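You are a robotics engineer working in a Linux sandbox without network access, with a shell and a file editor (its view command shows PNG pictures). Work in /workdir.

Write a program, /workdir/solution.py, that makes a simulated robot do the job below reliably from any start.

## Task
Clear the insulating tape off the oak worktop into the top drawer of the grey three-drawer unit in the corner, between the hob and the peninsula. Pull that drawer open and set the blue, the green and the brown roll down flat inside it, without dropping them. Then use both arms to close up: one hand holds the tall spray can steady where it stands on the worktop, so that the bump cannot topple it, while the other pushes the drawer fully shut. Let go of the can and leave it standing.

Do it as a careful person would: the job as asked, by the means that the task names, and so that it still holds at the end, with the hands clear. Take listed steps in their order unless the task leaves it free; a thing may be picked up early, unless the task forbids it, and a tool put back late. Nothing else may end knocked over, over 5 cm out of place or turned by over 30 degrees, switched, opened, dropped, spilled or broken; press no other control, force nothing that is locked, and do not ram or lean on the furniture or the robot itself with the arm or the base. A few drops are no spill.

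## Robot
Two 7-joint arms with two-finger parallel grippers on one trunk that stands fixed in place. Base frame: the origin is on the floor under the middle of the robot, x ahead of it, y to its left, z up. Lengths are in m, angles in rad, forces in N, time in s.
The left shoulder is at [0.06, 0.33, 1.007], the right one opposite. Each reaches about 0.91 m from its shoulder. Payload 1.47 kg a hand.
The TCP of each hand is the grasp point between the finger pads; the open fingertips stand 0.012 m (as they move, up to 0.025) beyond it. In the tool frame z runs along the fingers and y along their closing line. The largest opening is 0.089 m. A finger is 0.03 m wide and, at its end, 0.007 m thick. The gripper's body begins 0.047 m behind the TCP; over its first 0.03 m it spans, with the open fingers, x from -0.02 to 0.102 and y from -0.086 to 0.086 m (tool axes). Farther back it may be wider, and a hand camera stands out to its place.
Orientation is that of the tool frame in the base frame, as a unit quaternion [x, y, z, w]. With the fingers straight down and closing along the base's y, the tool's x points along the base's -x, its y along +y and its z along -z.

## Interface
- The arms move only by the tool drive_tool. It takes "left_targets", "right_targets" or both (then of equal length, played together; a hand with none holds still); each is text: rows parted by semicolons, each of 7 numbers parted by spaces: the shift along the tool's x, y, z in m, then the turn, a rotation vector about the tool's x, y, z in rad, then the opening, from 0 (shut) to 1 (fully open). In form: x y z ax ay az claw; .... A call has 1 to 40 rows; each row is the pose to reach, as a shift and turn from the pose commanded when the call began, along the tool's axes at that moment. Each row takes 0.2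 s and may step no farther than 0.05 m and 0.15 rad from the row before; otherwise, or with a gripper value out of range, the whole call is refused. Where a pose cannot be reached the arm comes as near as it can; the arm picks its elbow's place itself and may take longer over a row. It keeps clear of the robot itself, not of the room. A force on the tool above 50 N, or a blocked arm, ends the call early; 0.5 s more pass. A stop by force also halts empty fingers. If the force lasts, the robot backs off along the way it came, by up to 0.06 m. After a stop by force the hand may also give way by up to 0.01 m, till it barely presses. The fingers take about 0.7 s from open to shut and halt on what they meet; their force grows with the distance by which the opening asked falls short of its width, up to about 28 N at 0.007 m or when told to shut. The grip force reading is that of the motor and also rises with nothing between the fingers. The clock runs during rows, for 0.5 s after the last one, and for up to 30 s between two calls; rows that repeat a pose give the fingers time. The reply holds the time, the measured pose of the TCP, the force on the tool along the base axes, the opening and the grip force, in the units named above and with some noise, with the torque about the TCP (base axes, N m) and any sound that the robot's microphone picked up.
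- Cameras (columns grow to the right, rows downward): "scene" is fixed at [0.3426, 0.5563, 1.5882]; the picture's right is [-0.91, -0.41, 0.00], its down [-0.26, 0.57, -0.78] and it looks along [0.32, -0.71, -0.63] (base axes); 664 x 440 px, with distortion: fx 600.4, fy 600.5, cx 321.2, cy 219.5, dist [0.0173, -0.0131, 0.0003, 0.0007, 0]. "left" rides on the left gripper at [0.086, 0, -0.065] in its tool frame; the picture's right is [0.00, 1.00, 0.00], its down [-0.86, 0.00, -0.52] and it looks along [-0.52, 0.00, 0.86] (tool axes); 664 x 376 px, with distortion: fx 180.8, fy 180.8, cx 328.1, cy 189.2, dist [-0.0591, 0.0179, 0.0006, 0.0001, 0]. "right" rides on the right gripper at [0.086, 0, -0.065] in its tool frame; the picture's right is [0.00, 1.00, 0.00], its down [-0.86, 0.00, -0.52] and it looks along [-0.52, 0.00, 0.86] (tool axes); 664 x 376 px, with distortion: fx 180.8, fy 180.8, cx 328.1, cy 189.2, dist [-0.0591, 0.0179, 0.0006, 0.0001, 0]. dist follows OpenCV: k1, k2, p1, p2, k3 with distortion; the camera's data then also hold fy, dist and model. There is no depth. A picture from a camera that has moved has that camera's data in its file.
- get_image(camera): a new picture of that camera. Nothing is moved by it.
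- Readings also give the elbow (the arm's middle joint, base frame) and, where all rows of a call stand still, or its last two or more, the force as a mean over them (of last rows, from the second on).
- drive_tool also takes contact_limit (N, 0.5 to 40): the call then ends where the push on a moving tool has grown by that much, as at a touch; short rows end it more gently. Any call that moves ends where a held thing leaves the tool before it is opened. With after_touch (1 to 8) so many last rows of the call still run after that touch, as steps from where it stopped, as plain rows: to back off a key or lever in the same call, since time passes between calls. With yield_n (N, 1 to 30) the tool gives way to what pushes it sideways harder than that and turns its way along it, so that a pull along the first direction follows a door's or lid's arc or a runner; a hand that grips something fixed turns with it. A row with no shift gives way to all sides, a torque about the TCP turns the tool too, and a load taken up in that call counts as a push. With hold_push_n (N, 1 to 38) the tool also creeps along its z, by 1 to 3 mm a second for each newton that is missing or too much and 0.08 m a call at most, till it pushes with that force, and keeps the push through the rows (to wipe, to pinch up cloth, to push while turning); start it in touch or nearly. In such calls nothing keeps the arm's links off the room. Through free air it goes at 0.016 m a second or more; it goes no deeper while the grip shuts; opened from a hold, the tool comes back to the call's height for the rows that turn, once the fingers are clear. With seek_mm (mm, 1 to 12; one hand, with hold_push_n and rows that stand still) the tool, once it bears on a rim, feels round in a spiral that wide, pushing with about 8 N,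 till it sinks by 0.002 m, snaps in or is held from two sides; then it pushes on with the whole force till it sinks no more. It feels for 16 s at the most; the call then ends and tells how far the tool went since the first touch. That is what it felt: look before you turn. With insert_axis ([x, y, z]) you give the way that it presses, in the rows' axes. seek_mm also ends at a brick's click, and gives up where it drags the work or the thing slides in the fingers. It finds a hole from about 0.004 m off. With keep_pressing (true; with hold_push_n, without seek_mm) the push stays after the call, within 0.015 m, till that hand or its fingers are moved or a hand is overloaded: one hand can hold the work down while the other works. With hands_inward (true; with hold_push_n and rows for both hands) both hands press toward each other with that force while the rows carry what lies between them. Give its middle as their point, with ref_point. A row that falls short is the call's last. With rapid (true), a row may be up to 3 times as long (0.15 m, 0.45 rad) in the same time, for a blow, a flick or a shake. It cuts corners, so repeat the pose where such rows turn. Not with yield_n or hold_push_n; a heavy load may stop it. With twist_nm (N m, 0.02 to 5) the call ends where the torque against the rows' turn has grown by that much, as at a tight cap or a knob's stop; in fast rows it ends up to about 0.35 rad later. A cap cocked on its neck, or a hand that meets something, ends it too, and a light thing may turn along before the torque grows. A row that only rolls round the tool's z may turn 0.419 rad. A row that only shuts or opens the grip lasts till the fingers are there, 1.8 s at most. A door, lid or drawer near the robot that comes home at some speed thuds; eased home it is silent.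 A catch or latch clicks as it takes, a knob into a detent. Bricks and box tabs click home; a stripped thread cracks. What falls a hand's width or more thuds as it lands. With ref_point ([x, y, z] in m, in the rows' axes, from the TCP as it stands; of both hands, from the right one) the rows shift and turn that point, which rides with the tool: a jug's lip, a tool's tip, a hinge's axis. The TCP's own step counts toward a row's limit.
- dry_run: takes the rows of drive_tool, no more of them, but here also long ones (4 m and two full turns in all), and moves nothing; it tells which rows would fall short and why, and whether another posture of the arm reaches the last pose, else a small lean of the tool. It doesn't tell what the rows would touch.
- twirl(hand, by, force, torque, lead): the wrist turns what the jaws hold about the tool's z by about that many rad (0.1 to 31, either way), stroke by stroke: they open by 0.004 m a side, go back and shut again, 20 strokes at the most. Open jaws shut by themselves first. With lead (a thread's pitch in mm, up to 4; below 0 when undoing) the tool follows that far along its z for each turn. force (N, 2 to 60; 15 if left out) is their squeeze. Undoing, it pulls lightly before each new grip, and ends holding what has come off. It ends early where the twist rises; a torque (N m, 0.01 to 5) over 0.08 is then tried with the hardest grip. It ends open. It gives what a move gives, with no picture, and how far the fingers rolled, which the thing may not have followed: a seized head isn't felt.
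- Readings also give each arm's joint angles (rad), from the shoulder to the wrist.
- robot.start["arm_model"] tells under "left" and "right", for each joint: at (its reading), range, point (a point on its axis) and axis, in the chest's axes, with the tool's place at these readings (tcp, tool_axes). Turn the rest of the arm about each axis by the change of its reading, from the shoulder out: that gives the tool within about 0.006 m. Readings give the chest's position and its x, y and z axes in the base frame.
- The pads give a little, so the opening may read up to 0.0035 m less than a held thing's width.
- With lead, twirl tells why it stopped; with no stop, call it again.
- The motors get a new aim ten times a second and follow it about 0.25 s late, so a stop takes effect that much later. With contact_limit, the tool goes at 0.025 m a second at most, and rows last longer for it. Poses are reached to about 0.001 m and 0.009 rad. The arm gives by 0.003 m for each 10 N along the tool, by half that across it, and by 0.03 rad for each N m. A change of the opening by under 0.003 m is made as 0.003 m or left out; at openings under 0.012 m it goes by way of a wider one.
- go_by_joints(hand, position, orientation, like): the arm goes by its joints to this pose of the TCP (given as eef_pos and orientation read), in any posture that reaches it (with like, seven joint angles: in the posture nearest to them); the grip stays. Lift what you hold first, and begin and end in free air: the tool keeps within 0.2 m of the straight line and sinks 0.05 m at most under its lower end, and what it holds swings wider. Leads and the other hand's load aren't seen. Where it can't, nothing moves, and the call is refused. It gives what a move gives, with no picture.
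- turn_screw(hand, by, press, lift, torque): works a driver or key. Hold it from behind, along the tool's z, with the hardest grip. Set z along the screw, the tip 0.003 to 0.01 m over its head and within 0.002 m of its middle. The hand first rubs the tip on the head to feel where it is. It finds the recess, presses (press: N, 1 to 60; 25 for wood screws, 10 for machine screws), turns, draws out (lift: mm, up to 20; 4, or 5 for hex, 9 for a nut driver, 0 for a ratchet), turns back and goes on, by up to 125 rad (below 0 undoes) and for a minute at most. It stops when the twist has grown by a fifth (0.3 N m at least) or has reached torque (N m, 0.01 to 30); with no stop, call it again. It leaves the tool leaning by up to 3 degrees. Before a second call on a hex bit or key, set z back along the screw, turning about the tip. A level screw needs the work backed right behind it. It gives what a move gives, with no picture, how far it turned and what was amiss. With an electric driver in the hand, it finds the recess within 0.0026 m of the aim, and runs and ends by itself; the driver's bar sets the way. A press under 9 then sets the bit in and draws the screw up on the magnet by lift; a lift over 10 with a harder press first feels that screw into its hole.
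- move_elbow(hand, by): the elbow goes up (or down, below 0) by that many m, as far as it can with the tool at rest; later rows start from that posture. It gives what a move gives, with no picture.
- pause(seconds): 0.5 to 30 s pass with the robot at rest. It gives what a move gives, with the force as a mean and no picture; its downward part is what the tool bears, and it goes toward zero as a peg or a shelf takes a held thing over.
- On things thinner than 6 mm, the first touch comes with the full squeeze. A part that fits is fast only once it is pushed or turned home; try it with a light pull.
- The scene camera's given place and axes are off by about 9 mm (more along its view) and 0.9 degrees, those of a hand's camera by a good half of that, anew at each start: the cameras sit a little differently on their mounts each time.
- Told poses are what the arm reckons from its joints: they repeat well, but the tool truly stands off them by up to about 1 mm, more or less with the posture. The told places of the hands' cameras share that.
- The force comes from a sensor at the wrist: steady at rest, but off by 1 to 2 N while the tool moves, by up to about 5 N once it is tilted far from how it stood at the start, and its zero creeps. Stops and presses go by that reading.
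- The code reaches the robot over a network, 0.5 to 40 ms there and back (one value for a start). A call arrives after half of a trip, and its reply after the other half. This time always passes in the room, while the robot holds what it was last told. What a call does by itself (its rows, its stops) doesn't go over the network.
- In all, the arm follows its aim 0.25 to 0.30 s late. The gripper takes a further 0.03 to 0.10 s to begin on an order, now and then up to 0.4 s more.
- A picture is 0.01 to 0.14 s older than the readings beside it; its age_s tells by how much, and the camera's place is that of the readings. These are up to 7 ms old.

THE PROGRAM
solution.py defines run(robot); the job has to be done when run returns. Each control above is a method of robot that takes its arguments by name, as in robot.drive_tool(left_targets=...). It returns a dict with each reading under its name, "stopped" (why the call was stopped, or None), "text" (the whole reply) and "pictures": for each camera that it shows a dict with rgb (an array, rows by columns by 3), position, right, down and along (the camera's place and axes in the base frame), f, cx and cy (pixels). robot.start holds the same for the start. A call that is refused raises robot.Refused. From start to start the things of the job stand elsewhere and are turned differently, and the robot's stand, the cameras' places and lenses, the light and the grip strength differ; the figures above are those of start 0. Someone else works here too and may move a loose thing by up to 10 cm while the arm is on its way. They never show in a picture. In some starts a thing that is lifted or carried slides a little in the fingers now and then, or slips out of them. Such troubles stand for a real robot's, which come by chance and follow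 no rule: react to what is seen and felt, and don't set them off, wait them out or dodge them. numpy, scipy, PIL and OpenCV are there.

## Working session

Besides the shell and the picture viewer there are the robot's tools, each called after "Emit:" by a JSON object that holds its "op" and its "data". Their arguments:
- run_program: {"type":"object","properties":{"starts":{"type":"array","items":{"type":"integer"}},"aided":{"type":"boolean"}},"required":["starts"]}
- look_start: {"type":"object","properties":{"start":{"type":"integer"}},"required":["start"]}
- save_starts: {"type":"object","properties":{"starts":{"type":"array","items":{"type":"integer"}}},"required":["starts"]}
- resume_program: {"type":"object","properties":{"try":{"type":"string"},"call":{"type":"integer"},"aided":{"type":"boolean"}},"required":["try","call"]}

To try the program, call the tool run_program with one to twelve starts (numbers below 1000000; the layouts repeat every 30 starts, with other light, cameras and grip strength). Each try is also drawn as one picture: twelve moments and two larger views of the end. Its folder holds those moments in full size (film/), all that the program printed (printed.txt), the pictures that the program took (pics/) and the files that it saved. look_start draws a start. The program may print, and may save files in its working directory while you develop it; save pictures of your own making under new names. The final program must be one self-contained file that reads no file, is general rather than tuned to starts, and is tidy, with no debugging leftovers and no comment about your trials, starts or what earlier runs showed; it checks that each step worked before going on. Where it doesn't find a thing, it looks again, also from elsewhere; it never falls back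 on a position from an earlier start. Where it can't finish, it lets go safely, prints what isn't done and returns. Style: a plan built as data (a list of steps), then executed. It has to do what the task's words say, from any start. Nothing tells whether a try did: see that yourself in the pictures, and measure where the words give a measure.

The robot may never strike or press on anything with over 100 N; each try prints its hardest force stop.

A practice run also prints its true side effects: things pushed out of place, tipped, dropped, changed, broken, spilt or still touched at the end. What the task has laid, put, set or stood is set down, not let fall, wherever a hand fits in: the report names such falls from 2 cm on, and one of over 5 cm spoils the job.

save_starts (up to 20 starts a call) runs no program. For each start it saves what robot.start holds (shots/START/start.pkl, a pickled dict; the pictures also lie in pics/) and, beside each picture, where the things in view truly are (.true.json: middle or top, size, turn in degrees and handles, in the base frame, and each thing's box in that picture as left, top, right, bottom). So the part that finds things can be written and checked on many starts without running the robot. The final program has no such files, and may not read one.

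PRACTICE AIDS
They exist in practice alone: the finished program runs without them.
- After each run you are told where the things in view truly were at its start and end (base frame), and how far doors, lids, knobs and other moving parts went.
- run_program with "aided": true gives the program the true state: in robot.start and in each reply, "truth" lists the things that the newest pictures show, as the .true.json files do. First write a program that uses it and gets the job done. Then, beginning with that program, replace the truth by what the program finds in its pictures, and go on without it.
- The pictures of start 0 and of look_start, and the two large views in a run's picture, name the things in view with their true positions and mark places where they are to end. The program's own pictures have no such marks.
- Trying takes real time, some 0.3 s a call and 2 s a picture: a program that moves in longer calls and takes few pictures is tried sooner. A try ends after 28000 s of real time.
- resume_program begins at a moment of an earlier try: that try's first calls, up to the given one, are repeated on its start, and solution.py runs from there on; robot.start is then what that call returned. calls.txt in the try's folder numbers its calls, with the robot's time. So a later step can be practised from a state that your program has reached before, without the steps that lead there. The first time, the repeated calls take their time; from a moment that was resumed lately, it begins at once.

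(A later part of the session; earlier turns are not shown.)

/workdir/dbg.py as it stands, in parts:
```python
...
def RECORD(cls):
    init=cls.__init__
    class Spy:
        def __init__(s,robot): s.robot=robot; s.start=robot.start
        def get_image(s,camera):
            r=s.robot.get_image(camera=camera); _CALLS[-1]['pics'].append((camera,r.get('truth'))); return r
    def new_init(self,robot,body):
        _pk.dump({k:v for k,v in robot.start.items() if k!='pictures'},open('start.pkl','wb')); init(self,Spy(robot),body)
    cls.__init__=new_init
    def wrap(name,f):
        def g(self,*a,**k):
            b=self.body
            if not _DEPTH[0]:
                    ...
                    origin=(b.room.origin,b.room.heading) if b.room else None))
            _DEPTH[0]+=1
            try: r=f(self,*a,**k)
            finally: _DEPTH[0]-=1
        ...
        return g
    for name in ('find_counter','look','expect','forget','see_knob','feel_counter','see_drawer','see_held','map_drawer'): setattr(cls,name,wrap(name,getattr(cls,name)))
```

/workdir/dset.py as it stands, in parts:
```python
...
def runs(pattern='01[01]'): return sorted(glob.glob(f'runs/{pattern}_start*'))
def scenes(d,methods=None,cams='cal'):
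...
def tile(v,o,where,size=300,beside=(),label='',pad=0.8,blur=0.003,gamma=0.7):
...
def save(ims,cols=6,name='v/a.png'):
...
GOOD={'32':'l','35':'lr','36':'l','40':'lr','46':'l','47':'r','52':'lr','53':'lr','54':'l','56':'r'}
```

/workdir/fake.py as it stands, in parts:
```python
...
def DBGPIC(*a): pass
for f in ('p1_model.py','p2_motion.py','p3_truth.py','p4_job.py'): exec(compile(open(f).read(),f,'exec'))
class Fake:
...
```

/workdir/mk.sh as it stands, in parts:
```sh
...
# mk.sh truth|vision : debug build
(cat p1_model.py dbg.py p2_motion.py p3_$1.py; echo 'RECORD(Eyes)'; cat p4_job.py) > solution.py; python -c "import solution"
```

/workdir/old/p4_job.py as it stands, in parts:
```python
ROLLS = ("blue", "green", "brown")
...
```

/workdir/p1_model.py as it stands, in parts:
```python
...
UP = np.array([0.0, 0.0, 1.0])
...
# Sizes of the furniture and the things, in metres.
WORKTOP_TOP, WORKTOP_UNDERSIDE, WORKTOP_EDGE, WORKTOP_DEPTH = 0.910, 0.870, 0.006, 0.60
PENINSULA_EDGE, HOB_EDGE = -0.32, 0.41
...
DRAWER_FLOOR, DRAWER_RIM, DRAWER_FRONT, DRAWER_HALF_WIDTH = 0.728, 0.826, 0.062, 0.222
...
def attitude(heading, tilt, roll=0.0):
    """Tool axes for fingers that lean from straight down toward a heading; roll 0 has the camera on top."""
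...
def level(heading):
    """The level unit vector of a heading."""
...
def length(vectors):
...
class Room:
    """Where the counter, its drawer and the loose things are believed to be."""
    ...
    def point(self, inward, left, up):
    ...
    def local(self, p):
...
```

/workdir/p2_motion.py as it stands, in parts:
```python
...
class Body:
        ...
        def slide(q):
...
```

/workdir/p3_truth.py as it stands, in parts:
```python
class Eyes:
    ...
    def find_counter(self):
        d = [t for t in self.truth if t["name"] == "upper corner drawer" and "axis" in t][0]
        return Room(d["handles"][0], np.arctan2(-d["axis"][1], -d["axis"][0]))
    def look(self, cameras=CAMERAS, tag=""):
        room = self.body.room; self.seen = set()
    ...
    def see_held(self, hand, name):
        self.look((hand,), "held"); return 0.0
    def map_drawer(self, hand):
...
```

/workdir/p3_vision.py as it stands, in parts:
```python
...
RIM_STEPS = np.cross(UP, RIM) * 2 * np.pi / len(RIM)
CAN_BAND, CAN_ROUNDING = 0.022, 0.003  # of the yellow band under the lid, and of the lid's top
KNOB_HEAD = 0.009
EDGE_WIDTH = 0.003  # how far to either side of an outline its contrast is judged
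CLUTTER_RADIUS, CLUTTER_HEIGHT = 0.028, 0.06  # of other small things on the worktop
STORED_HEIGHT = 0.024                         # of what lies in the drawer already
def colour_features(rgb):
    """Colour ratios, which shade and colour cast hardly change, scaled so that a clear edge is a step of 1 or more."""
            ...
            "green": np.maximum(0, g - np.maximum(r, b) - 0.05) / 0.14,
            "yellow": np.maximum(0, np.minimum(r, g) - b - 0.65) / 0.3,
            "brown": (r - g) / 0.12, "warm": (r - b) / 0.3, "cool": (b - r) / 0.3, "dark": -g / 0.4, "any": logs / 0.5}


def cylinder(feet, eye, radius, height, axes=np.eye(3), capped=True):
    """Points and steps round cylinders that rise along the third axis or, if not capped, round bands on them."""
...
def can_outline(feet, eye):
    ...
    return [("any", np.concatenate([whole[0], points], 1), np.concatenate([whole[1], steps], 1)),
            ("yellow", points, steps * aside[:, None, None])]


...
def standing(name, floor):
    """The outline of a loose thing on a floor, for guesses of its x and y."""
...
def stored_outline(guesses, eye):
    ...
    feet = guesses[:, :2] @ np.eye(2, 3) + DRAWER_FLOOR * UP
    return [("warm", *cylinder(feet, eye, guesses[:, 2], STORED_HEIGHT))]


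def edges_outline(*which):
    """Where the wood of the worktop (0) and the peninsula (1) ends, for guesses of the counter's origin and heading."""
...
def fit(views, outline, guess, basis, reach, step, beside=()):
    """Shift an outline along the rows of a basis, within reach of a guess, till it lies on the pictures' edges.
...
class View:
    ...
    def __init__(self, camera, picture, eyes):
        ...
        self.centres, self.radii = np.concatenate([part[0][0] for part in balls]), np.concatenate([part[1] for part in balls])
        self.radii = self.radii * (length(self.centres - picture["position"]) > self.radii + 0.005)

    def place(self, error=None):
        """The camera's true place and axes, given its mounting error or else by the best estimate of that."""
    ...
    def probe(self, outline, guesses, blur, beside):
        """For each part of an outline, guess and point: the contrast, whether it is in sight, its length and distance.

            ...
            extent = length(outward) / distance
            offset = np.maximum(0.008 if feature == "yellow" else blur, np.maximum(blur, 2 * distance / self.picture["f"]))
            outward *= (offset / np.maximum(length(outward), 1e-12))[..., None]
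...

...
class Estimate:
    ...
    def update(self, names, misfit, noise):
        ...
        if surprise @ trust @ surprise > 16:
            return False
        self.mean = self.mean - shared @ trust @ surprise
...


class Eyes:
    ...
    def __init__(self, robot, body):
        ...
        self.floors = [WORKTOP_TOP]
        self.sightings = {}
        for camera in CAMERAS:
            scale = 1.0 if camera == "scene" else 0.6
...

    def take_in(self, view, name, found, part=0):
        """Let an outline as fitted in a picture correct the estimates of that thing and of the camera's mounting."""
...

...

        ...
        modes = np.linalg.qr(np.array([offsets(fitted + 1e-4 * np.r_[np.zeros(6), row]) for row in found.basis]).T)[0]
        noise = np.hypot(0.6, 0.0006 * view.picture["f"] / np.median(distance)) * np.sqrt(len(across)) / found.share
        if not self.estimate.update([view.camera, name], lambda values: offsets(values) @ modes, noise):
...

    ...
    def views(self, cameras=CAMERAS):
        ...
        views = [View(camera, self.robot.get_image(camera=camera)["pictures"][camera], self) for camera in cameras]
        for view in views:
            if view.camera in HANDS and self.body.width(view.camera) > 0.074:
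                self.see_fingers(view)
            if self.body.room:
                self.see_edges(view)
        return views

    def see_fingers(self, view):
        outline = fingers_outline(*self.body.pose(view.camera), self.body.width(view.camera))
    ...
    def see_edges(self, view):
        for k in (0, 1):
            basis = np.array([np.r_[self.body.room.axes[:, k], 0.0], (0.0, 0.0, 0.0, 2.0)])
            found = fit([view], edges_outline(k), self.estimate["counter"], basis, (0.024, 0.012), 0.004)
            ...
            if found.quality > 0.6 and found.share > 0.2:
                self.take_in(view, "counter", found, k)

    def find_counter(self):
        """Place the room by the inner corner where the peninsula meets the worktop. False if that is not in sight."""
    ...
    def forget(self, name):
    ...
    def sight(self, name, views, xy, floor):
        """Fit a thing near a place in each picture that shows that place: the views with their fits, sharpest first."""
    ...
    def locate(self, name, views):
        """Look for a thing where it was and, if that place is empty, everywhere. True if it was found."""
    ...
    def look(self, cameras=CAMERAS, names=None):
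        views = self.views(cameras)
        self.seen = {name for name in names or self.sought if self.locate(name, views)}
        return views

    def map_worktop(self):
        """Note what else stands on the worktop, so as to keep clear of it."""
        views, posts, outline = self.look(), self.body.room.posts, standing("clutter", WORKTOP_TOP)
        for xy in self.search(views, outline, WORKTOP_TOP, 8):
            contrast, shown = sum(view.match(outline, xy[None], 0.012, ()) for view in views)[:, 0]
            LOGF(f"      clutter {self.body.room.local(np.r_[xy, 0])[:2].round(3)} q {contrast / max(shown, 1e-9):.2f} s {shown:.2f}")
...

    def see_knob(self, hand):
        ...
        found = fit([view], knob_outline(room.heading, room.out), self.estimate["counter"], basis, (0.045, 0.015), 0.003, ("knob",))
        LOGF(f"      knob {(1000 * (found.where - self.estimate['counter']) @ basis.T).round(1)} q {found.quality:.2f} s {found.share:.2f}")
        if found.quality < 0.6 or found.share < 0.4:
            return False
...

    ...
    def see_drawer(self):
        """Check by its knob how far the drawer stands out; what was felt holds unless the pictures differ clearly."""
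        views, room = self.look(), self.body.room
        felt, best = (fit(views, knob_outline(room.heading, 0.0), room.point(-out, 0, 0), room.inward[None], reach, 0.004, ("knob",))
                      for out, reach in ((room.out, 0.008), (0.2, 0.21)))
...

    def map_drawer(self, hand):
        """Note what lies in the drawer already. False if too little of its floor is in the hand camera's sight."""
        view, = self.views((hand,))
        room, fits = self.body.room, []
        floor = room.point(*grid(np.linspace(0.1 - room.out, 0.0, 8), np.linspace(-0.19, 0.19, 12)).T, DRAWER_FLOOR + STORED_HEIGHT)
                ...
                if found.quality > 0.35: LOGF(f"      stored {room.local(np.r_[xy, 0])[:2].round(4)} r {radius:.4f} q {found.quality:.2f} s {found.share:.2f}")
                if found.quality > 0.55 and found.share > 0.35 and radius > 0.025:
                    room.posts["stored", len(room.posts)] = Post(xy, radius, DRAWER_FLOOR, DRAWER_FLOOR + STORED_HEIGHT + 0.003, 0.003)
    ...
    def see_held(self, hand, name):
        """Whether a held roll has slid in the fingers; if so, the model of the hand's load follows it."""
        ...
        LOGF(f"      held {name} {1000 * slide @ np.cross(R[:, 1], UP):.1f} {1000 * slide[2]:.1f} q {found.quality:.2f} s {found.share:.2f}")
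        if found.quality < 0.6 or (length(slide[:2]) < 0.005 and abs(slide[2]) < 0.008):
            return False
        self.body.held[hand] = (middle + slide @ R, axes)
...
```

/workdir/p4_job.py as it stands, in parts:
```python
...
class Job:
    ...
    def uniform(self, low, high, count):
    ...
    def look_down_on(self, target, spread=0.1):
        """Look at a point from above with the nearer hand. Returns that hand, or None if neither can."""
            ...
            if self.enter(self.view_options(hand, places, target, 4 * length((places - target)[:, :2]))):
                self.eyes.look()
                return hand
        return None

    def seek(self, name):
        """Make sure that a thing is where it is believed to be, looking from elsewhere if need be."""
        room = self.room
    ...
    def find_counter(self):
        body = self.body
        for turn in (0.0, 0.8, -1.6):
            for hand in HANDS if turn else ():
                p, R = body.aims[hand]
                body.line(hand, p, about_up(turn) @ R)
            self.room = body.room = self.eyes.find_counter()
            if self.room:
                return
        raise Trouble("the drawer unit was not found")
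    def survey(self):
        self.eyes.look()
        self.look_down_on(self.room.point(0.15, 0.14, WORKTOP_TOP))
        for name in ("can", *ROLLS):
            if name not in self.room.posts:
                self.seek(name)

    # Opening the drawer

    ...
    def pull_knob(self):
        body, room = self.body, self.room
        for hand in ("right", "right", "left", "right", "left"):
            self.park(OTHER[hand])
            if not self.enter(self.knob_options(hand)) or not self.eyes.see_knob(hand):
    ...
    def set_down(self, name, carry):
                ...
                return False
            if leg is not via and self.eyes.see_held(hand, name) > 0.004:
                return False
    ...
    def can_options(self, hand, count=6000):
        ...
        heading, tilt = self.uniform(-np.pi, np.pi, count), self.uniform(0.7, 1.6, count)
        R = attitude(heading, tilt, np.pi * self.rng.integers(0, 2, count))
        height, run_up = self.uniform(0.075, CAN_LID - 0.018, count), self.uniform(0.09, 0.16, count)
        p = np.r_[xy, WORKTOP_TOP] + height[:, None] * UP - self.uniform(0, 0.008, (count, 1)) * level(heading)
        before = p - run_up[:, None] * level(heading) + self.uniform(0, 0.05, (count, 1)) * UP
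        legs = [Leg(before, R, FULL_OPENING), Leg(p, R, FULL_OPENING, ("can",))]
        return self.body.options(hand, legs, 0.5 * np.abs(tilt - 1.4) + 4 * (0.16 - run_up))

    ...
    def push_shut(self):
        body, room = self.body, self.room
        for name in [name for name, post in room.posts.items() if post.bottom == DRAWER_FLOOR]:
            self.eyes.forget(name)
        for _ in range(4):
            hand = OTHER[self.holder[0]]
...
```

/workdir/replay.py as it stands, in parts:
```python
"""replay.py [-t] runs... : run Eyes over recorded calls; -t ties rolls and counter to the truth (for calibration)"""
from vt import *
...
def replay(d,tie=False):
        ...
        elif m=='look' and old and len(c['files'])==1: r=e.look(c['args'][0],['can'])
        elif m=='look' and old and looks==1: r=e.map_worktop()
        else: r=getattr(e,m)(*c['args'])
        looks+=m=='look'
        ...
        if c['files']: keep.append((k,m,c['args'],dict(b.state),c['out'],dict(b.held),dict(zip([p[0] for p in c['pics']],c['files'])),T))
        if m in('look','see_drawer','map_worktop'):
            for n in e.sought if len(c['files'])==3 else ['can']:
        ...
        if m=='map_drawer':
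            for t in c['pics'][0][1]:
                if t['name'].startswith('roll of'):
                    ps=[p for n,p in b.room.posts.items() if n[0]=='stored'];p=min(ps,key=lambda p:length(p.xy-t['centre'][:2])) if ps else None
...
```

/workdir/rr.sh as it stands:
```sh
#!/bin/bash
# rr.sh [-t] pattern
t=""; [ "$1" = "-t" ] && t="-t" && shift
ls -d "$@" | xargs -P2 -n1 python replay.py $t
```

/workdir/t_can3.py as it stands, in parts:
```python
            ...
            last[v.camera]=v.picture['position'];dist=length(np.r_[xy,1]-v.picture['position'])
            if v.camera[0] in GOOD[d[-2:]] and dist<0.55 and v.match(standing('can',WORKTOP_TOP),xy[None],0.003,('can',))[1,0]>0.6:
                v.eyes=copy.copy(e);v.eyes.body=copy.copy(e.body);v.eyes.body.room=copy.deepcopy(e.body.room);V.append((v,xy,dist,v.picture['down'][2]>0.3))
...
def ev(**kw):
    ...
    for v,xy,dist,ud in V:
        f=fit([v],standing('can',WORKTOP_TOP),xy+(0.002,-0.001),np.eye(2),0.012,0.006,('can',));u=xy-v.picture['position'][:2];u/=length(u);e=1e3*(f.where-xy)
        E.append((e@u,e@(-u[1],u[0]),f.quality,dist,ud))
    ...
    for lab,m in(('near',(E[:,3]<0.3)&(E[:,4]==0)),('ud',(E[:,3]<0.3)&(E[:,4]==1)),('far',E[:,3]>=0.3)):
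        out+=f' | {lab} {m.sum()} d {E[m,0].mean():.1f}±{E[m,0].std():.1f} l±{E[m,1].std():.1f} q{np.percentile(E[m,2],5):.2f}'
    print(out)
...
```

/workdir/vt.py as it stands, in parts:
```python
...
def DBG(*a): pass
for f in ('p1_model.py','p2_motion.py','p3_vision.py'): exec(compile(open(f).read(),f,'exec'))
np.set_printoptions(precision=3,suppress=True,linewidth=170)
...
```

```bash
cd /workdir && sh() { awk "/^#$2 /{p=1;print;next} /^#/{p=0} p" v/rep_010_start$1.txt | grep -E "^#|$3" | cut -c1-150; }; for k in 46 47 48 49; do sh 52 $k can; done; cat > t_st.py <<'E'
from dset import *
ims=[];E={}
for d in runs('010'):
    for k,c,e,views,T in scenes(d):
        room=e.body.room
        if c['method']=='map_drawer':
            v=views[0]
            for n,t in T.items():
                if n.startswith('roll of'):
                    w=np.r_[t['centre'][:2],t['size'][0]/2];f=fit([v],stored_outline,w,np.eye(3),0.006,0.006)
                    ims.append((f.quality,tile(v,stored_outline,f.where,200,label=f'{d[-2:]} q{f.quality:.2f} s{f.share:.2f}',pad=0.7)))
        for v in views:
            if v.camera[0] in GOOD[d[-2:]]+'s' and v.picture['position'][2]>1.0:
                for j in(0,1):
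                    basis=np.array([np.r_[room.axes[:,j],0.0],(0,0,0,2.0)]);g=np.r_[room.origin,room.heading];f=fit([v],edges_outline(j),g,basis,(0.024,0.012),0.004)
                    if f.quality>0.6 and f.share>0.2:
                        o=edges_outline(j);sh=v.probe(o,f.where[None],0.003,())[0][1][0];P=room.local(o(f.where[None],v.place()[0])[0][1][0][sh]);m=P.mean(0)
                        E.setdefault((j,v.camera=='scene',round(m[2],2)),[]).append((m[j]*1e3,np.degrees(f.where[3]-room.heading),m[1-j],room.heading>0.3))
for k,x in sorted(E.items()):
    x=np.array(x)
    for fam in(0,1):
        y=x[x[:,3]==fam]
        if len(y): print(k,fam,len(y),np.median(y,0)[:3],y.std(0)[:3])
save([i for q,i in sorted(ims,key=lambda x:x[0])][:27],9)
E
python t_st.py
```

```text
#46 look ['200_left.png']
      sight can [0.046 0.109 0.91 ] l q0.86 s1.00 [ 1. -2.]
      kf ['left', 'can'] [-1.   1.2] chi2 1.5
   => can seen True err [-1.9 -0.7] near 0.09
#47 look ['202_left.png']
      sight can [0.046 0.109 0.91 ] l q0.84 s1.00 [ 1. -2.]
      kf ['left', 'can'] [-1.2  1.6] chi2 2.2
   => can seen True err [-1.3 -1.6] near 0.06
#48 look ['204_left.png']
      sight can [0.047 0.108 0.91 ] l q0.73 s0.95 [  0. -12.]
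      kf ['left', 'can'] [0.5 9.8] chi2 52.9
      kf ['left', 'can'] [0. 0.] chi2 0.0
   => can seen True err [ -1.3 -13.9] near 0.04
#49 look ['206_left.png']
      sight can [0.047 0.095 0.91 ] 
   => can seen False err [ -1.3 -13.9] near 0.03
(0, False, np.float64(0.87)) 0 164 [ 7.56  -0.244  0.222] [2.142 0.46  0.162]
(0, False, np.float64(0.87)) 1 68 [ 8.435 -0.057  0.07 ] [1.706 0.472 0.191]
(0, False, np.float64(0.91)) 0 17 [11.113 -0.401  0.307] [2.485 0.837 0.165]
(0, False, np.float64(0.91)) 1 12 [ 8.991 -0.444  0.104] [2.421 0.501 0.172]
(0, True, np.float64(0.87)) 0 103 [ 8.405 -0.258  0.29 ] [1.803 0.291 0.161]
(0, True, np.float64(0.87)) 1 77 [ 9.074 -0.029  0.29 ] [0.647 0.203 0.162]
(0, True, np.float64(0.91)) 0 22 [ 9.534 -0.229  0.341] [0.314 0.052 0.09 ]
(1, False, np.float64(0.87)) 0 132 [-319.371    0.029   -0.223] [2.496 0.798 0.135]
(1, False, np.float64(0.87)) 1 32 [-319.8     0.1    -0.24] [2.511 0.724 0.088]
(1, False, np.float64(0.91)) 0 16 [-319.96     0.329   -0.238] [0.873 0.378 0.038]
(1, True, np.float64(0.87)) 0 40 [-315.202   -0.014   -0.258] [2.826 0.559 0.036]
```

View /workdir/v/a.png

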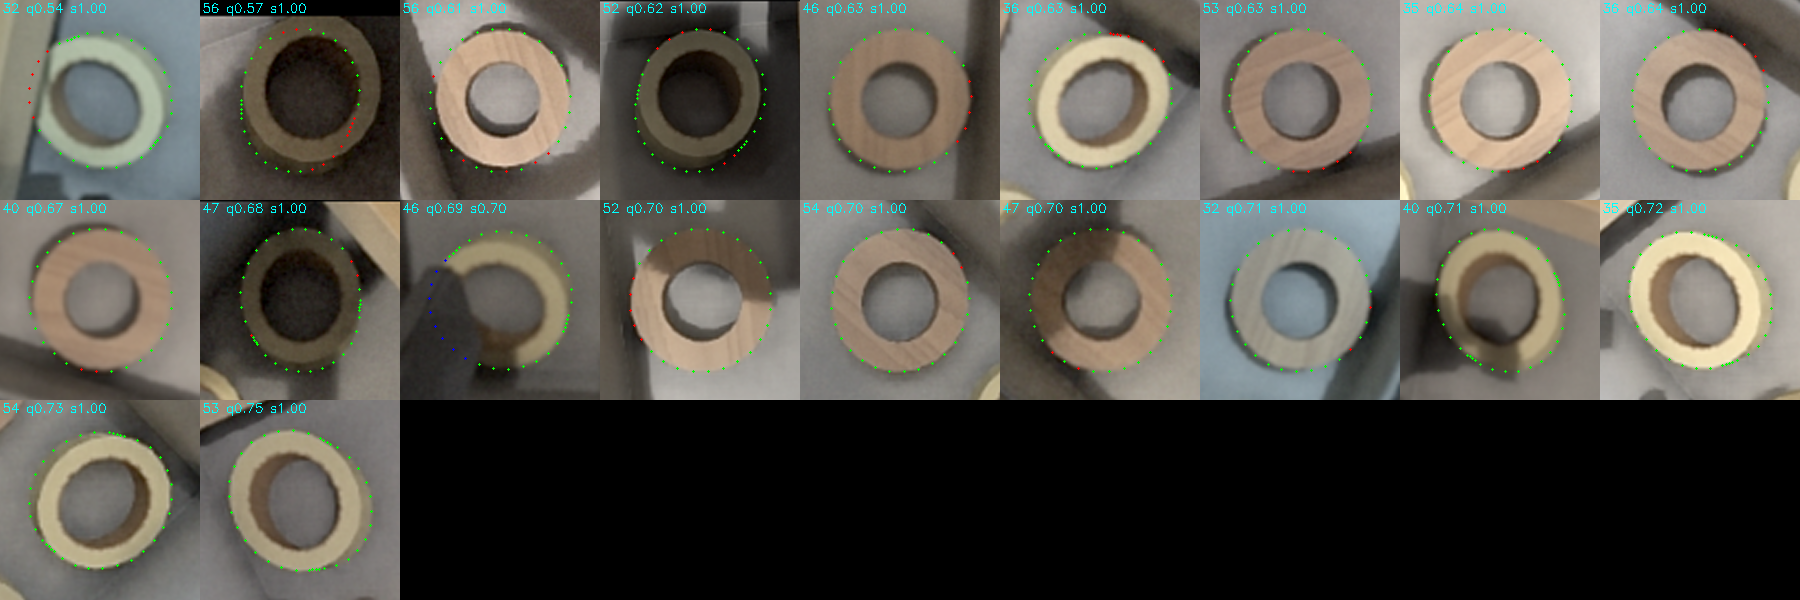

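```bash
cd /workdir && sed -i 's/WORKTOP_DEPTH = 0.910, 0.870, 0.006, 0.60/WORKTOP_DEPTH = 0.910, 0.870, 0.008, 0.60/' p1_model.py && python - <<'E'
s=open('p3_vision.py').read()
def rep(a,b):
    global s
    assert s.count(a)==1,(s.count(a),a); s=s.replace(a,b)
rep('''    return [("warm", *cylinder(feet, eye, guesses[:, 2], STORED_HEIGHT))]''','''    return [(feature, *cylinder(feet, eye, guesses[:, 2], STORED_HEIGHT)) for feature in ("warm", "any")]''')
rep('"warm": (r - b) / 0.3','"warm": (r - b) / 0.22')
rep('np.maximum(0.008 if feature == "yellow" else blur,','np.maximum(BAND_PROBE if feature == "yellow" else blur,')
rep('KNOB_HEAD = 0.009','KNOB_HEAD = 0.009\nBAND_PROBE = 0.008\nBAND_CLOSE = 1')
rep('"yellow": np.maximum(0, np.minimum(r, g) - b - 0.65) / 0.3,','"yellow": cv2.morphologyEx(np.maximum(0, np.minimum(r, g) - b - 0.65) / 0.3, cv2.MORPH_CLOSE, np.ones((BAND_CLOSE, BAND_CLOSE))),')
open('p3_vision.py','w').write(s)
s=open('t_can3.py').read()
rep("        f=fit([v],standing('can',WORKTOP_TOP),xy+(0.002,-0.001),np.eye(2),0.012,0.006,('can',));","        v.features=colour_features(v.picture['rgb']);f=fit([v],standing('can',WORKTOP_TOP),xy+(0.002,-0.001),np.eye(2),0.042,0.006,('can',));")
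rep("[1,0]>0.6","[1,0]>0.3");rep("v.camera[0] in GOOD[d[-2:]] and dist<0.55","(v.camera[0] in GOOD[d[-2:]] or dist<0.25) and dist<0.55")
rep("{E[m,0].std():.1f} l","{E[m,0].std():.1f} max {np.abs(E[m,0]).max():.0f} l")
open('t_can3.py','w').write(s)
E
python t_can3.py "[dict(BAND_PROBE=0.004),dict(BAND_PROBE=0.006),dict(BAND_CLOSE=7),dict(BAND_CLOSE=11),dict(BAND_CLOSE=11,BAND_PROBE=0.006),dict(BAND_CLOSE=11,BAND_PROBE=0.004)]"; python t_st.py >/dev/null
```

```text
74
{} | near 36 d 0.6±2.3 max 7 l±1.5 q0.61 | ud 23 d 4.1±2.8 max 9 l±1.4 q0.66 | far 15 d -0.2±4.3 max 10 l±2.2 q0.52
{'BAND_PROBE': 0.004} | near 36 d -0.1±1.7 max 5 l±0.9 q0.68 | ud 23 d 6.2±3.5 max 14 l±0.7 q0.70 | far 15 d -3.8±6.2 max 24 l±2.0 q0.54
{'BAND_PROBE': 0.006} | near 36 d 0.4±1.6 max 4 l±1.0 q0.66 | ud 23 d 5.2±4.1 max 18 l±1.5 q0.73 | far 15 d -2.4±6.4 max 24 l±1.9 q0.53
{'BAND_CLOSE': 7} | near 36 d 0.2±2.9 max 9 l±1.5 q0.61 | ud 23 d 4.2±2.5 max 9 l±1.4 q0.66 | far 15 d 0.1±4.1 max 9 l±2.3 q0.52
{'BAND_CLOSE': 11} | near 36 d 0.2±2.9 max 9 l±1.5 q0.61 | ud 23 d 3.9±2.6 max 9 l±1.5 q0.66 | far 15 d -1.0±6.0 max 17 l±2.5 q0.52
{'BAND_CLOSE': 11, 'BAND_PROBE': 0.006} | near 36 d 0.3±1.6 max 4 l±1.0 q0.66 | ud 23 d 5.0±3.5 max 13 l±1.4 q0.74 | far 15 d -3.4±7.6 max 24 l±1.9 q0.54
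{'BAND_CLOSE': 11, 'BAND_PROBE': 0.004} | near 36 d 0.1±1.6 max 5 l±0.9 q0.68 | ud 23 d 6.4±3.6 max 14 l±0.6 q0.73 | far 15 d -4.7±7.0 max 24 l±2.1 q0.55
```

View /workdir/v/a.png

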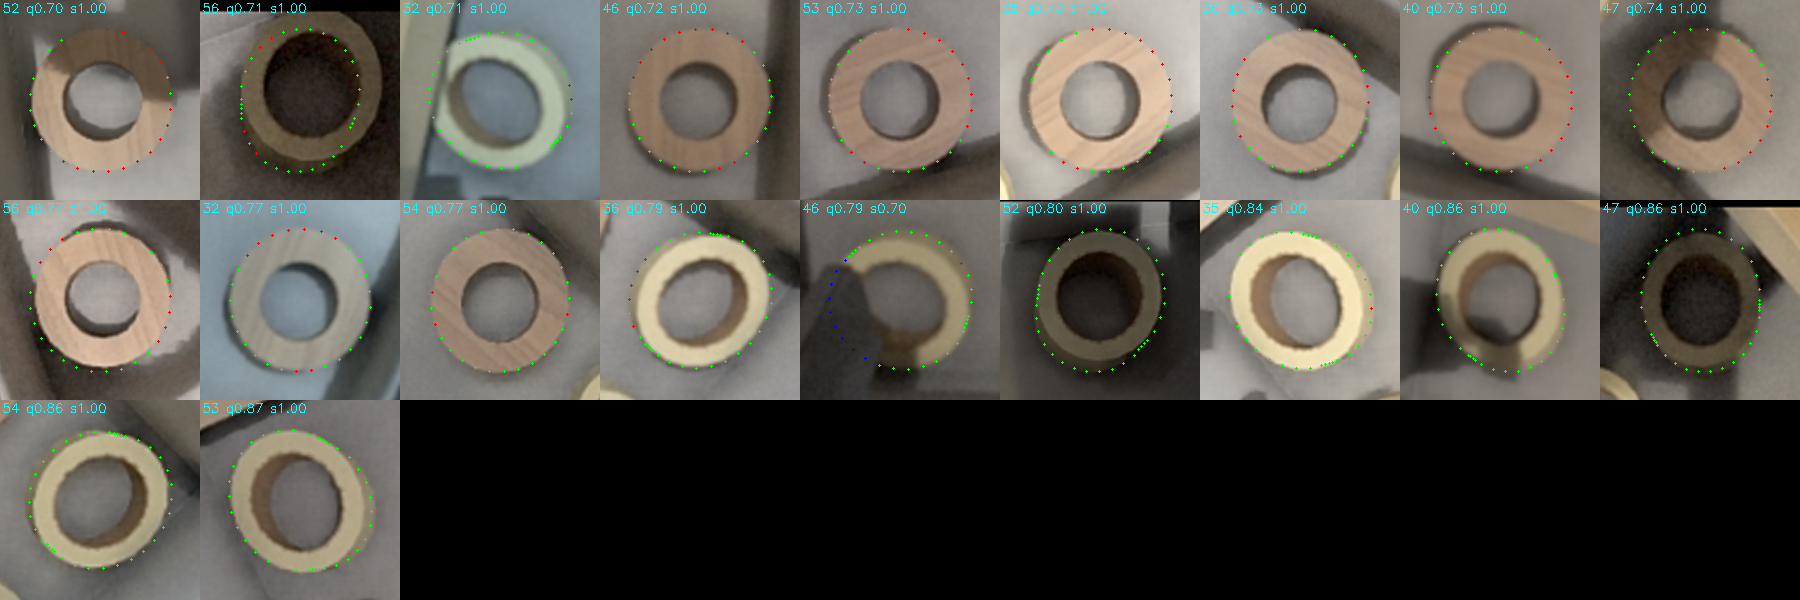

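```bash
cd /workdir && python - <<'E'
s=open('p3_vision.py').read()
def rep(a,b):
    global s
    assert s.count(a)==1,(s.count(a),a); s=s.replace(a,b)
rep('\nBAND_CLOSE = 1','\nBAND_DROP = 0.0')
rep('cv2.morphologyEx(np.maximum(0, np.minimum(r, g) - b - 0.65) / 0.3, cv2.MORPH_CLOSE, np.ones((BAND_CLOSE, BAND_CLOSE))),','np.maximum(0, np.minimum(r, g) - b - 0.65) / 0.3,')
rep('("yellow", points, steps','("yellow", points - BAND_DROP * UP, steps')
open('p3_vision.py','w').write(s)
E
python t_can3.py "[dict(BAND_DROP=0.002),dict(BAND_DROP=0.002,BAND_PROBE=0.006),dict(BAND_DROP=0.004,BAND_PROBE=0.006),dict(BAND_DROP=0.003,BAND_PROBE=0.004),dict(BAND_DROP=0.002,BAND_PROBE=0.005,CAN_LID=0.146)]"
```

```text
74
{} | near 36 d 0.6±2.3 max 7 l±1.5 q0.61 | ud 23 d 4.1±2.8 max 9 l±1.4 q0.66 | far 15 d -0.2±4.3 max 10 l±2.2 q0.52
{'BAND_DROP': 0.002} | near 36 d 1.5±1.9 max 7 l±1.5 q0.60 | ud 23 d 3.0±3.8 max 14 l±1.5 q0.65 | far 15 d 1.5±4.2 max 11 l±2.4 q0.52
{'BAND_DROP': 0.002, 'BAND_PROBE': 0.006} | near 36 d 1.3±1.6 max 6 l±0.9 q0.65 | ud 23 d 3.3±2.3 max 9 l±1.1 q0.71 | far 15 d -0.8±5.6 max 19 l±1.9 q0.53
{'BAND_DROP': 0.004, 'BAND_PROBE': 0.006} | near 36 d 2.3±1.7 max 7 l±0.9 q0.66 | ud 23 d 2.0±3.0 max 8 l±1.6 q0.70 | far 15 d 0.9±4.1 max 11 l±2.7 q0.53
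{'BAND_DROP': 0.003, 'BAND_PROBE': 0.004} | near 36 d 1.6±1.3 max 5 l±0.8 q0.70 | ud 23 d 4.1±2.5 max 10 l±1.0 q0.69 | far 15 d -0.5±4.4 max 14 l±2.0 q0.54
{'BAND_DROP': 0.002, 'BAND_PROBE': 0.005, 'CAN_LID': 0.146} | near 36 d 1.8±1.5 max 5 l±0.8 q0.68 | ud 23 d 2.9±2.8 max 9 l±1.3 q0.69 | far 15 d -0.5±4.4 max 14 l±2.0 q0.54
```

```bash
cd /workdir && python - <<'E'
def edit(f,*pairs):
    s=open(f).read()
    for a,b in pairs:
        assert s.count(a)==1,(f,s.count(a),a); s=s.replace(a,b)
    open(f,'w').write(s)
open('ed.py','w').write('''def edit(f,*pairs):
    s=open(f).read()
    for a,b in pairs:
        assert s.count(a)==1,(f,s.count(a),a); s=s.replace(a,b)
    open(f,'w').write(s)
''')
edit('p3_vision.py',
('\nBAND_PROBE = 0.008\nBAND_DROP = 0.0',''),
("CAN_BAND, CAN_ROUNDING = 0.022, 0.003  # of the yellow band under the lid, and of the lid's top","CAN_BAND, CAN_ROUNDING = 0.022, 0.003  # of the yellow band under the lid, and of the lid's and the band's top"),
('points - BAND_DROP * UP','points - CAN_ROUNDING * UP'),
('''            offset = np.maximum(BAND_PROBE if feature == "yellow" else blur, np.maximum(blur, 2 * distance / self.picture["f"]))
''','''            offset = np.maximum(max(blur, 0.005 * (feature == "yellow")), 2 * distance / self.picture["f"])
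'''),
('''    def take_in(self, view, name, found, part=0):''','''    def take_in(self, view, name, found, part=0, doubt=1.0):'''),
("np.sqrt(len(across)) / found.share","np.sqrt(len(across)) * doubt / found.share"),
('''self.take_in(view, "counter", found, k)''','''self.take_in(view, "counter", found, k, 2.0)'''),
('''            if self.body.room:
                self.see_edges(view)
        return views
''','''            if self.body.room:
                self.see_edges(view)
        self.latest = views
        return views
'''),
("        for k in (0, 1):\n            basis","        for k in (0, 1) if view.picture[\"position\"][2] > WORKTOP_TOP + 0.1 else ():\n            basis"),
("        self.sightings = {}\n","        self.latest, self.sightings = [], {}\n"),
('''        for view in views:
            self.see_edges(view)
        return True
''','''        for view in views:
            self.see_edges(view)
        self.seen = {name for name in self.sought if self.locate(name, views)}
        return True
'''),
("        self.seen = {name for name in names or self.sought if self.locate(name, views)}\n        return views\n","        self.seen = {name for name in names or self.sought if self.locate(name, views)}\n"),
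('''"""Note what else stands on the worktop, so as to keep clear of it."""
        views, posts, outline = self.look(),''','''"""Note what else the latest pictures show on the worktop, so as to keep clear of it."""
        views, posts, outline = self.latest,'''),
("        views, room = self.look(), self.body.room\n        felt","        self.look()\n        views, room = self.latest, self.body.room\n        felt"),
('''False if too little of its floor is in the hand camera's sight."""
        view, = self.views((hand,))
''','''False if the hand's latest picture shows too little of its floor."""
        view, = (view for view in self.latest if view.camera == hand)
'''),
("found.quality > 0.55 and found.share > 0.35 and","found.quality > 0.6 and found.share > 0.45 and"),
('''        if found.quality < 0.6 or (length(slide[:2]) < 0.005 and abs(slide[2]) < 0.008):
''','''        sight = feet - view.place()[0]
        if found.quality < 0.6 or (length(np.cross(slide, sight)) < 0.004 * length(sight) and length(slide) < 0.016):
'''),
("q {found.quality:.2f} s {found.share:.2f}\")\n        sight = feet","q {found.quality:.2f} s {found.share:.2f} across {1000 * length(np.cross(slide, feet - view.place()[0])) / length(feet - view.place()[0]):.1f}\")\n        sight = feet"),
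)
edit('p4_job.py',
('''            self.room = body.room = self.eyes.find_counter()
            if self.room:
                return''','''            if self.eyes.find_counter():
                self.room = body.room
                return'''),
('''        self.eyes.look()
        self.look_down_on(self.room.point(0.15, 0.14, WORKTOP_TOP))
        for name in ("can", *ROLLS):
            if name not in self.room.posts:
                self.seek(name)
''','''        self.look_down_on(self.room.point(0.15, 0.14, WORKTOP_TOP))
        for name in ("can", *ROLLS):
            if name not in self.room.posts:
                self.seek(name)
        self.eyes.map_worktop()
'''),
("self.eyes.see_held(hand, name) > 0.004","self.eyes.see_held(hand, name)"),
('''        for name in [name for name, post in room.posts.items() if post.bottom == DRAWER_FLOOR]:
            self.eyes.forget(name)
''',''),
('''        body, room = self.body, self.room
        for attempt in range(7):
''','''        body = self.body
        self.eyes.forget_drawer()
        for attempt in range(7):
'''),
('''        R = attitude(heading, tilt, np.pi * self.rng.integers(0, 2, count))
        height''','''        camera_below = self.rng.random(count) < 0.3
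        R = attitude(heading, tilt, np.pi * camera_below)
        height'''),
("self.uniform(0, 0.008, (count, 1)) * level(heading)","self.uniform(0.002, 0.008, (count, 1)) * level(heading)"),
("0.5 * np.abs(tilt - 1.4) + 4 * (0.16 - run_up))","0.5 * np.abs(tilt - 1.4) + 4 * (0.16 - run_up) + camera_below)"),
)
edit('p3_truth.py',
('''        return Room(d["handles"][0], np.arctan2(-d["axis"][1], -d["axis"][0]))
''','''        self.body.room = Room(d["handles"][0], np.arctan2(-d["axis"][1], -d["axis"][0])); self.look(); return True
    def map_worktop(self): pass
    def forget_drawer(self):
        room = self.body.room; self.mapped = False
        room.posts = {name: post for name, post in room.posts.items() if post.bottom == WORKTOP_TOP}
'''),
('return 0.0','return False'))
edit('dbg.py',("'see_held','map_drawer')","'see_held','map_drawer','map_worktop','forget_drawer')"))
edit('replay.py',
("        elif m=='look' and old and looks==1: r=e.map_worktop()\n","        elif m=='look' and old and looks==1: r=e.look();e.map_worktop()\n        elif m=='map_drawer' and old: e.views(c['args']);r=e.map_drawer(*c['args'])\n"),
("if m in('look','see_drawer','map_worktop'):","if m in('look','see_drawer'):"),
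("            for t in c['pics'][0][1]:\n","            for t in {t['name']:t for _,tr in (c['pics'] or calls[k-1]['pics']) for t in tr}.values():\n"))
E
cat > rsum.sh <<'E'
#!/bin/bash
# rsum.sh NNN : digest of replay logs
p=$1; g() { echo "--- $1"; grep -hE "^ +$1" v/rep_${p}_start*.txt | sed -E "s/^ *//; s/$2//" | paste -sd'|' | sed 's/  */ /g' | fold -w 220; }
python rs.py $p -u | cut -c1-420; g "=> counter (find|map)" "=> counter |_counter"; g "=> stored" "=> stored"
echo held across $(grep -h "held " v/rep_${p}_start*.txt | grep across | awk '{print $NF}' | sort -n | tail -5) q $(grep -h "held " v/rep_${p}_start*.txt | grep across| awk '{print $6}' | sort -n | head -5)
echo stored $(grep -h "stored \[" v/rep_${p}_start*.txt | awk '{print $(NF-2)"/"$NF}' | sort); grep -H "chi2" v/rep_${p}_start*.txt | awk '$NF>16' | cut -c11-120 | head -20
E
chmod +x rsum.sh; ./rr.sh runs/010_*; ./rsum.sh 010
```

```text
can far 175 unseen 8 err 50/90/99/max [1.5 2.8 4.7 6.6] [('start54', 1, 'can', 7), ('start40', 2, 'can', 6), ('start53', 1, 'can', 4), ('start47', 1, 'can', 4)]
    unseen [('32', 25, 'can'), ('32', 26, 'can'), ('36', 25, 'can'), ('36', 26, 'can'), ('40', 1, 'can'), ('54', 17, 'can'), ('54', 18, 'can'), ('54', 25, 'can')]
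can near 120 unseen 19 err 50/90/99/max [1.5 2.6 3.6 3.6] [('start32', 48, 'can', 4), ('start40', 10, 'can', 4), ('start40', 11, 'can', 4), ('start32', 38, 'can', 4)]
    unseen [('32', 41, 'can'), ('32', 48, 'can'), ('35', 43, 'can'), ('36', 9, 'can'), ('36', 10, 'can'), ('36', 17, 'can'), ('36', 18, 'can'), ('36', 41, 'can'), ('36', 42, 'can'), ('40', 10, 'can'), ('40', 42, 'can'), ('46', 41, 'can'), ('46', 42, 'can'), ('47', 42, 'can')]
top far 291 unseen 1 err 50/90/99/max [1.6 3.1 7.  9.1] [('start54', 1, 'brown', 9), ('start54', 1, 'green', 9), ('start54', 1, 'blue', 8), ('start40', 1, 'brown', 7)]
    unseen [('35', 19, 'brown')]
top near 72 unseen 2 err 50/90/99/max [1.1 1.6 2.2 2.3] [('start53', 11, 'green', 2), ('start54', 9, 'blue', 2), ('start36', 9, 'blue', 2), ('start36', 10, 'blue', 2)]
    unseen [('47', 11, 'green'), ('52', 26, 'brown')]
drawer 240 unseen 7 err 50/90/99/max [1.2 1.8 2.5 3.5] [('start53', 35, 'green', 3), ('start32', 34, 'green', 2), ('start32', 32, 'green', 2), ('start32', 33, 'green', 2)]
    unseen [('32', 25, 'green'), ('32', 26, 'green'), ('32', 34, 'green'), ('46', 25, 'green'), ('46', 26, 'green'), ('46', 34, 'green'), ('54', 34, 'brown')]
--- => counter (find|map)
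find_counter [ 2.1 10.9] 0.00|map_drawer [-0.2 1.7] -0.28|find_counter [ 0.6 12.4] -0.32|map_drawer [ 0. -0.7] -0.66|find_counter [-1.1 9.8] -0.19|map_drawer [-0.8 1.9] -0.17|find_counter [1.9 3.9] -0.22|map_drawer [-0. 
0.1] -0.40|find_counter [-0.6 4.1] -0.48|map_drawer [-0.4 1. ] -0.41|find_counter [-3.1 13.9] -0.26|map_drawer [-0.1 0.8] -0.29|find_counter [-0.3 5.4] 0.22|map_drawer [-0.2 2. ] 0.04|find_counter [1.9 9.3] -0.43|map_dra
wer [-0.6 0.8] 0.05|find_counter [-6.2 4. ] -0.46|map_drawer [-0.6 1. ] -0.47|find_counter [1.6 1.5] -0.28|map_drawer [-0.7 0.1] -0.38
--- => stored
 3 [-0.3 0.9] dr -0.6| 3 [-0.6 -1.2] dr -1.8| 3 [0.2 1.3] dr -0.3| 3 [2.2 1.6] dr -0.6| 3 [-0.6 -1.1] dr -0.3| 3 [-2.9 0. ] dr 0.9| 3 [-2.3 0.5] dr 0.5| 3 [-1. 0.6] dr 0.5| 3 [-0.5 -1.4] dr -0.3| 3 [-1.2 -1. ] dr -0.6| 3
 [-1.1 1.5] dr -0.3| 3 [1.6 3.9] dr 0.9| 3 [-1.7 0.2] dr -0.3| 3 [1.6 0.6] dr 0.5| 3 [-2.2 -0.5] dr -0.3| 3 [-0.8 0.6] dr -1.0| 3 [-0.6 0.2] dr -1.0| 3 [-4.5 2.3] dr -0.3| 3 [-1.3 -3.1] dr 1.6| 3 [-9.2 -5.2] dr -8.1
held across 1.9 2.0 2.1 2.6 2.6 q 0.80 0.80 0.82 0.83 0.83
stored 0.43/1.00 0.43/1.00 0.46/0.41 0.46/1.00 0.54/0.20 0.57/0.31 0.57/0.31 0.57/0.44 0.58/0.35 0.59/0.15 0.59/0.47 0.61/0.28 0.64/0.39 0.65/0.37 0.66/0.33 0.67/0.27 0.69/0.34 0.70/1.00 0.71/0.30 0.71/1.00 0.71/1.00 0.72/1.00 0.72/1.00 0.73/1.00 0.73/1.00 0.73/1.00 0.73/1.00 0.74/0.27 0.74/1.00 0.77/1.00 0.77/1.00 0.77/1.00 0.79/0.74 0.79/1.00 0.80/1.00 0.80/1.00 0.81/1.00 0.81/1.00 0.81/1.00 0.84/1.00 0.84/1.00 0.85/1.00 0.85/1.00 0.85/1.00 0.86/1.00 0.86/1.00 0.86/1.00 0.86/1.00 0.87/1.00
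start53.txt:      kf ['left', 'brown'] [-7.4 -0. ] chi2 21.6
```

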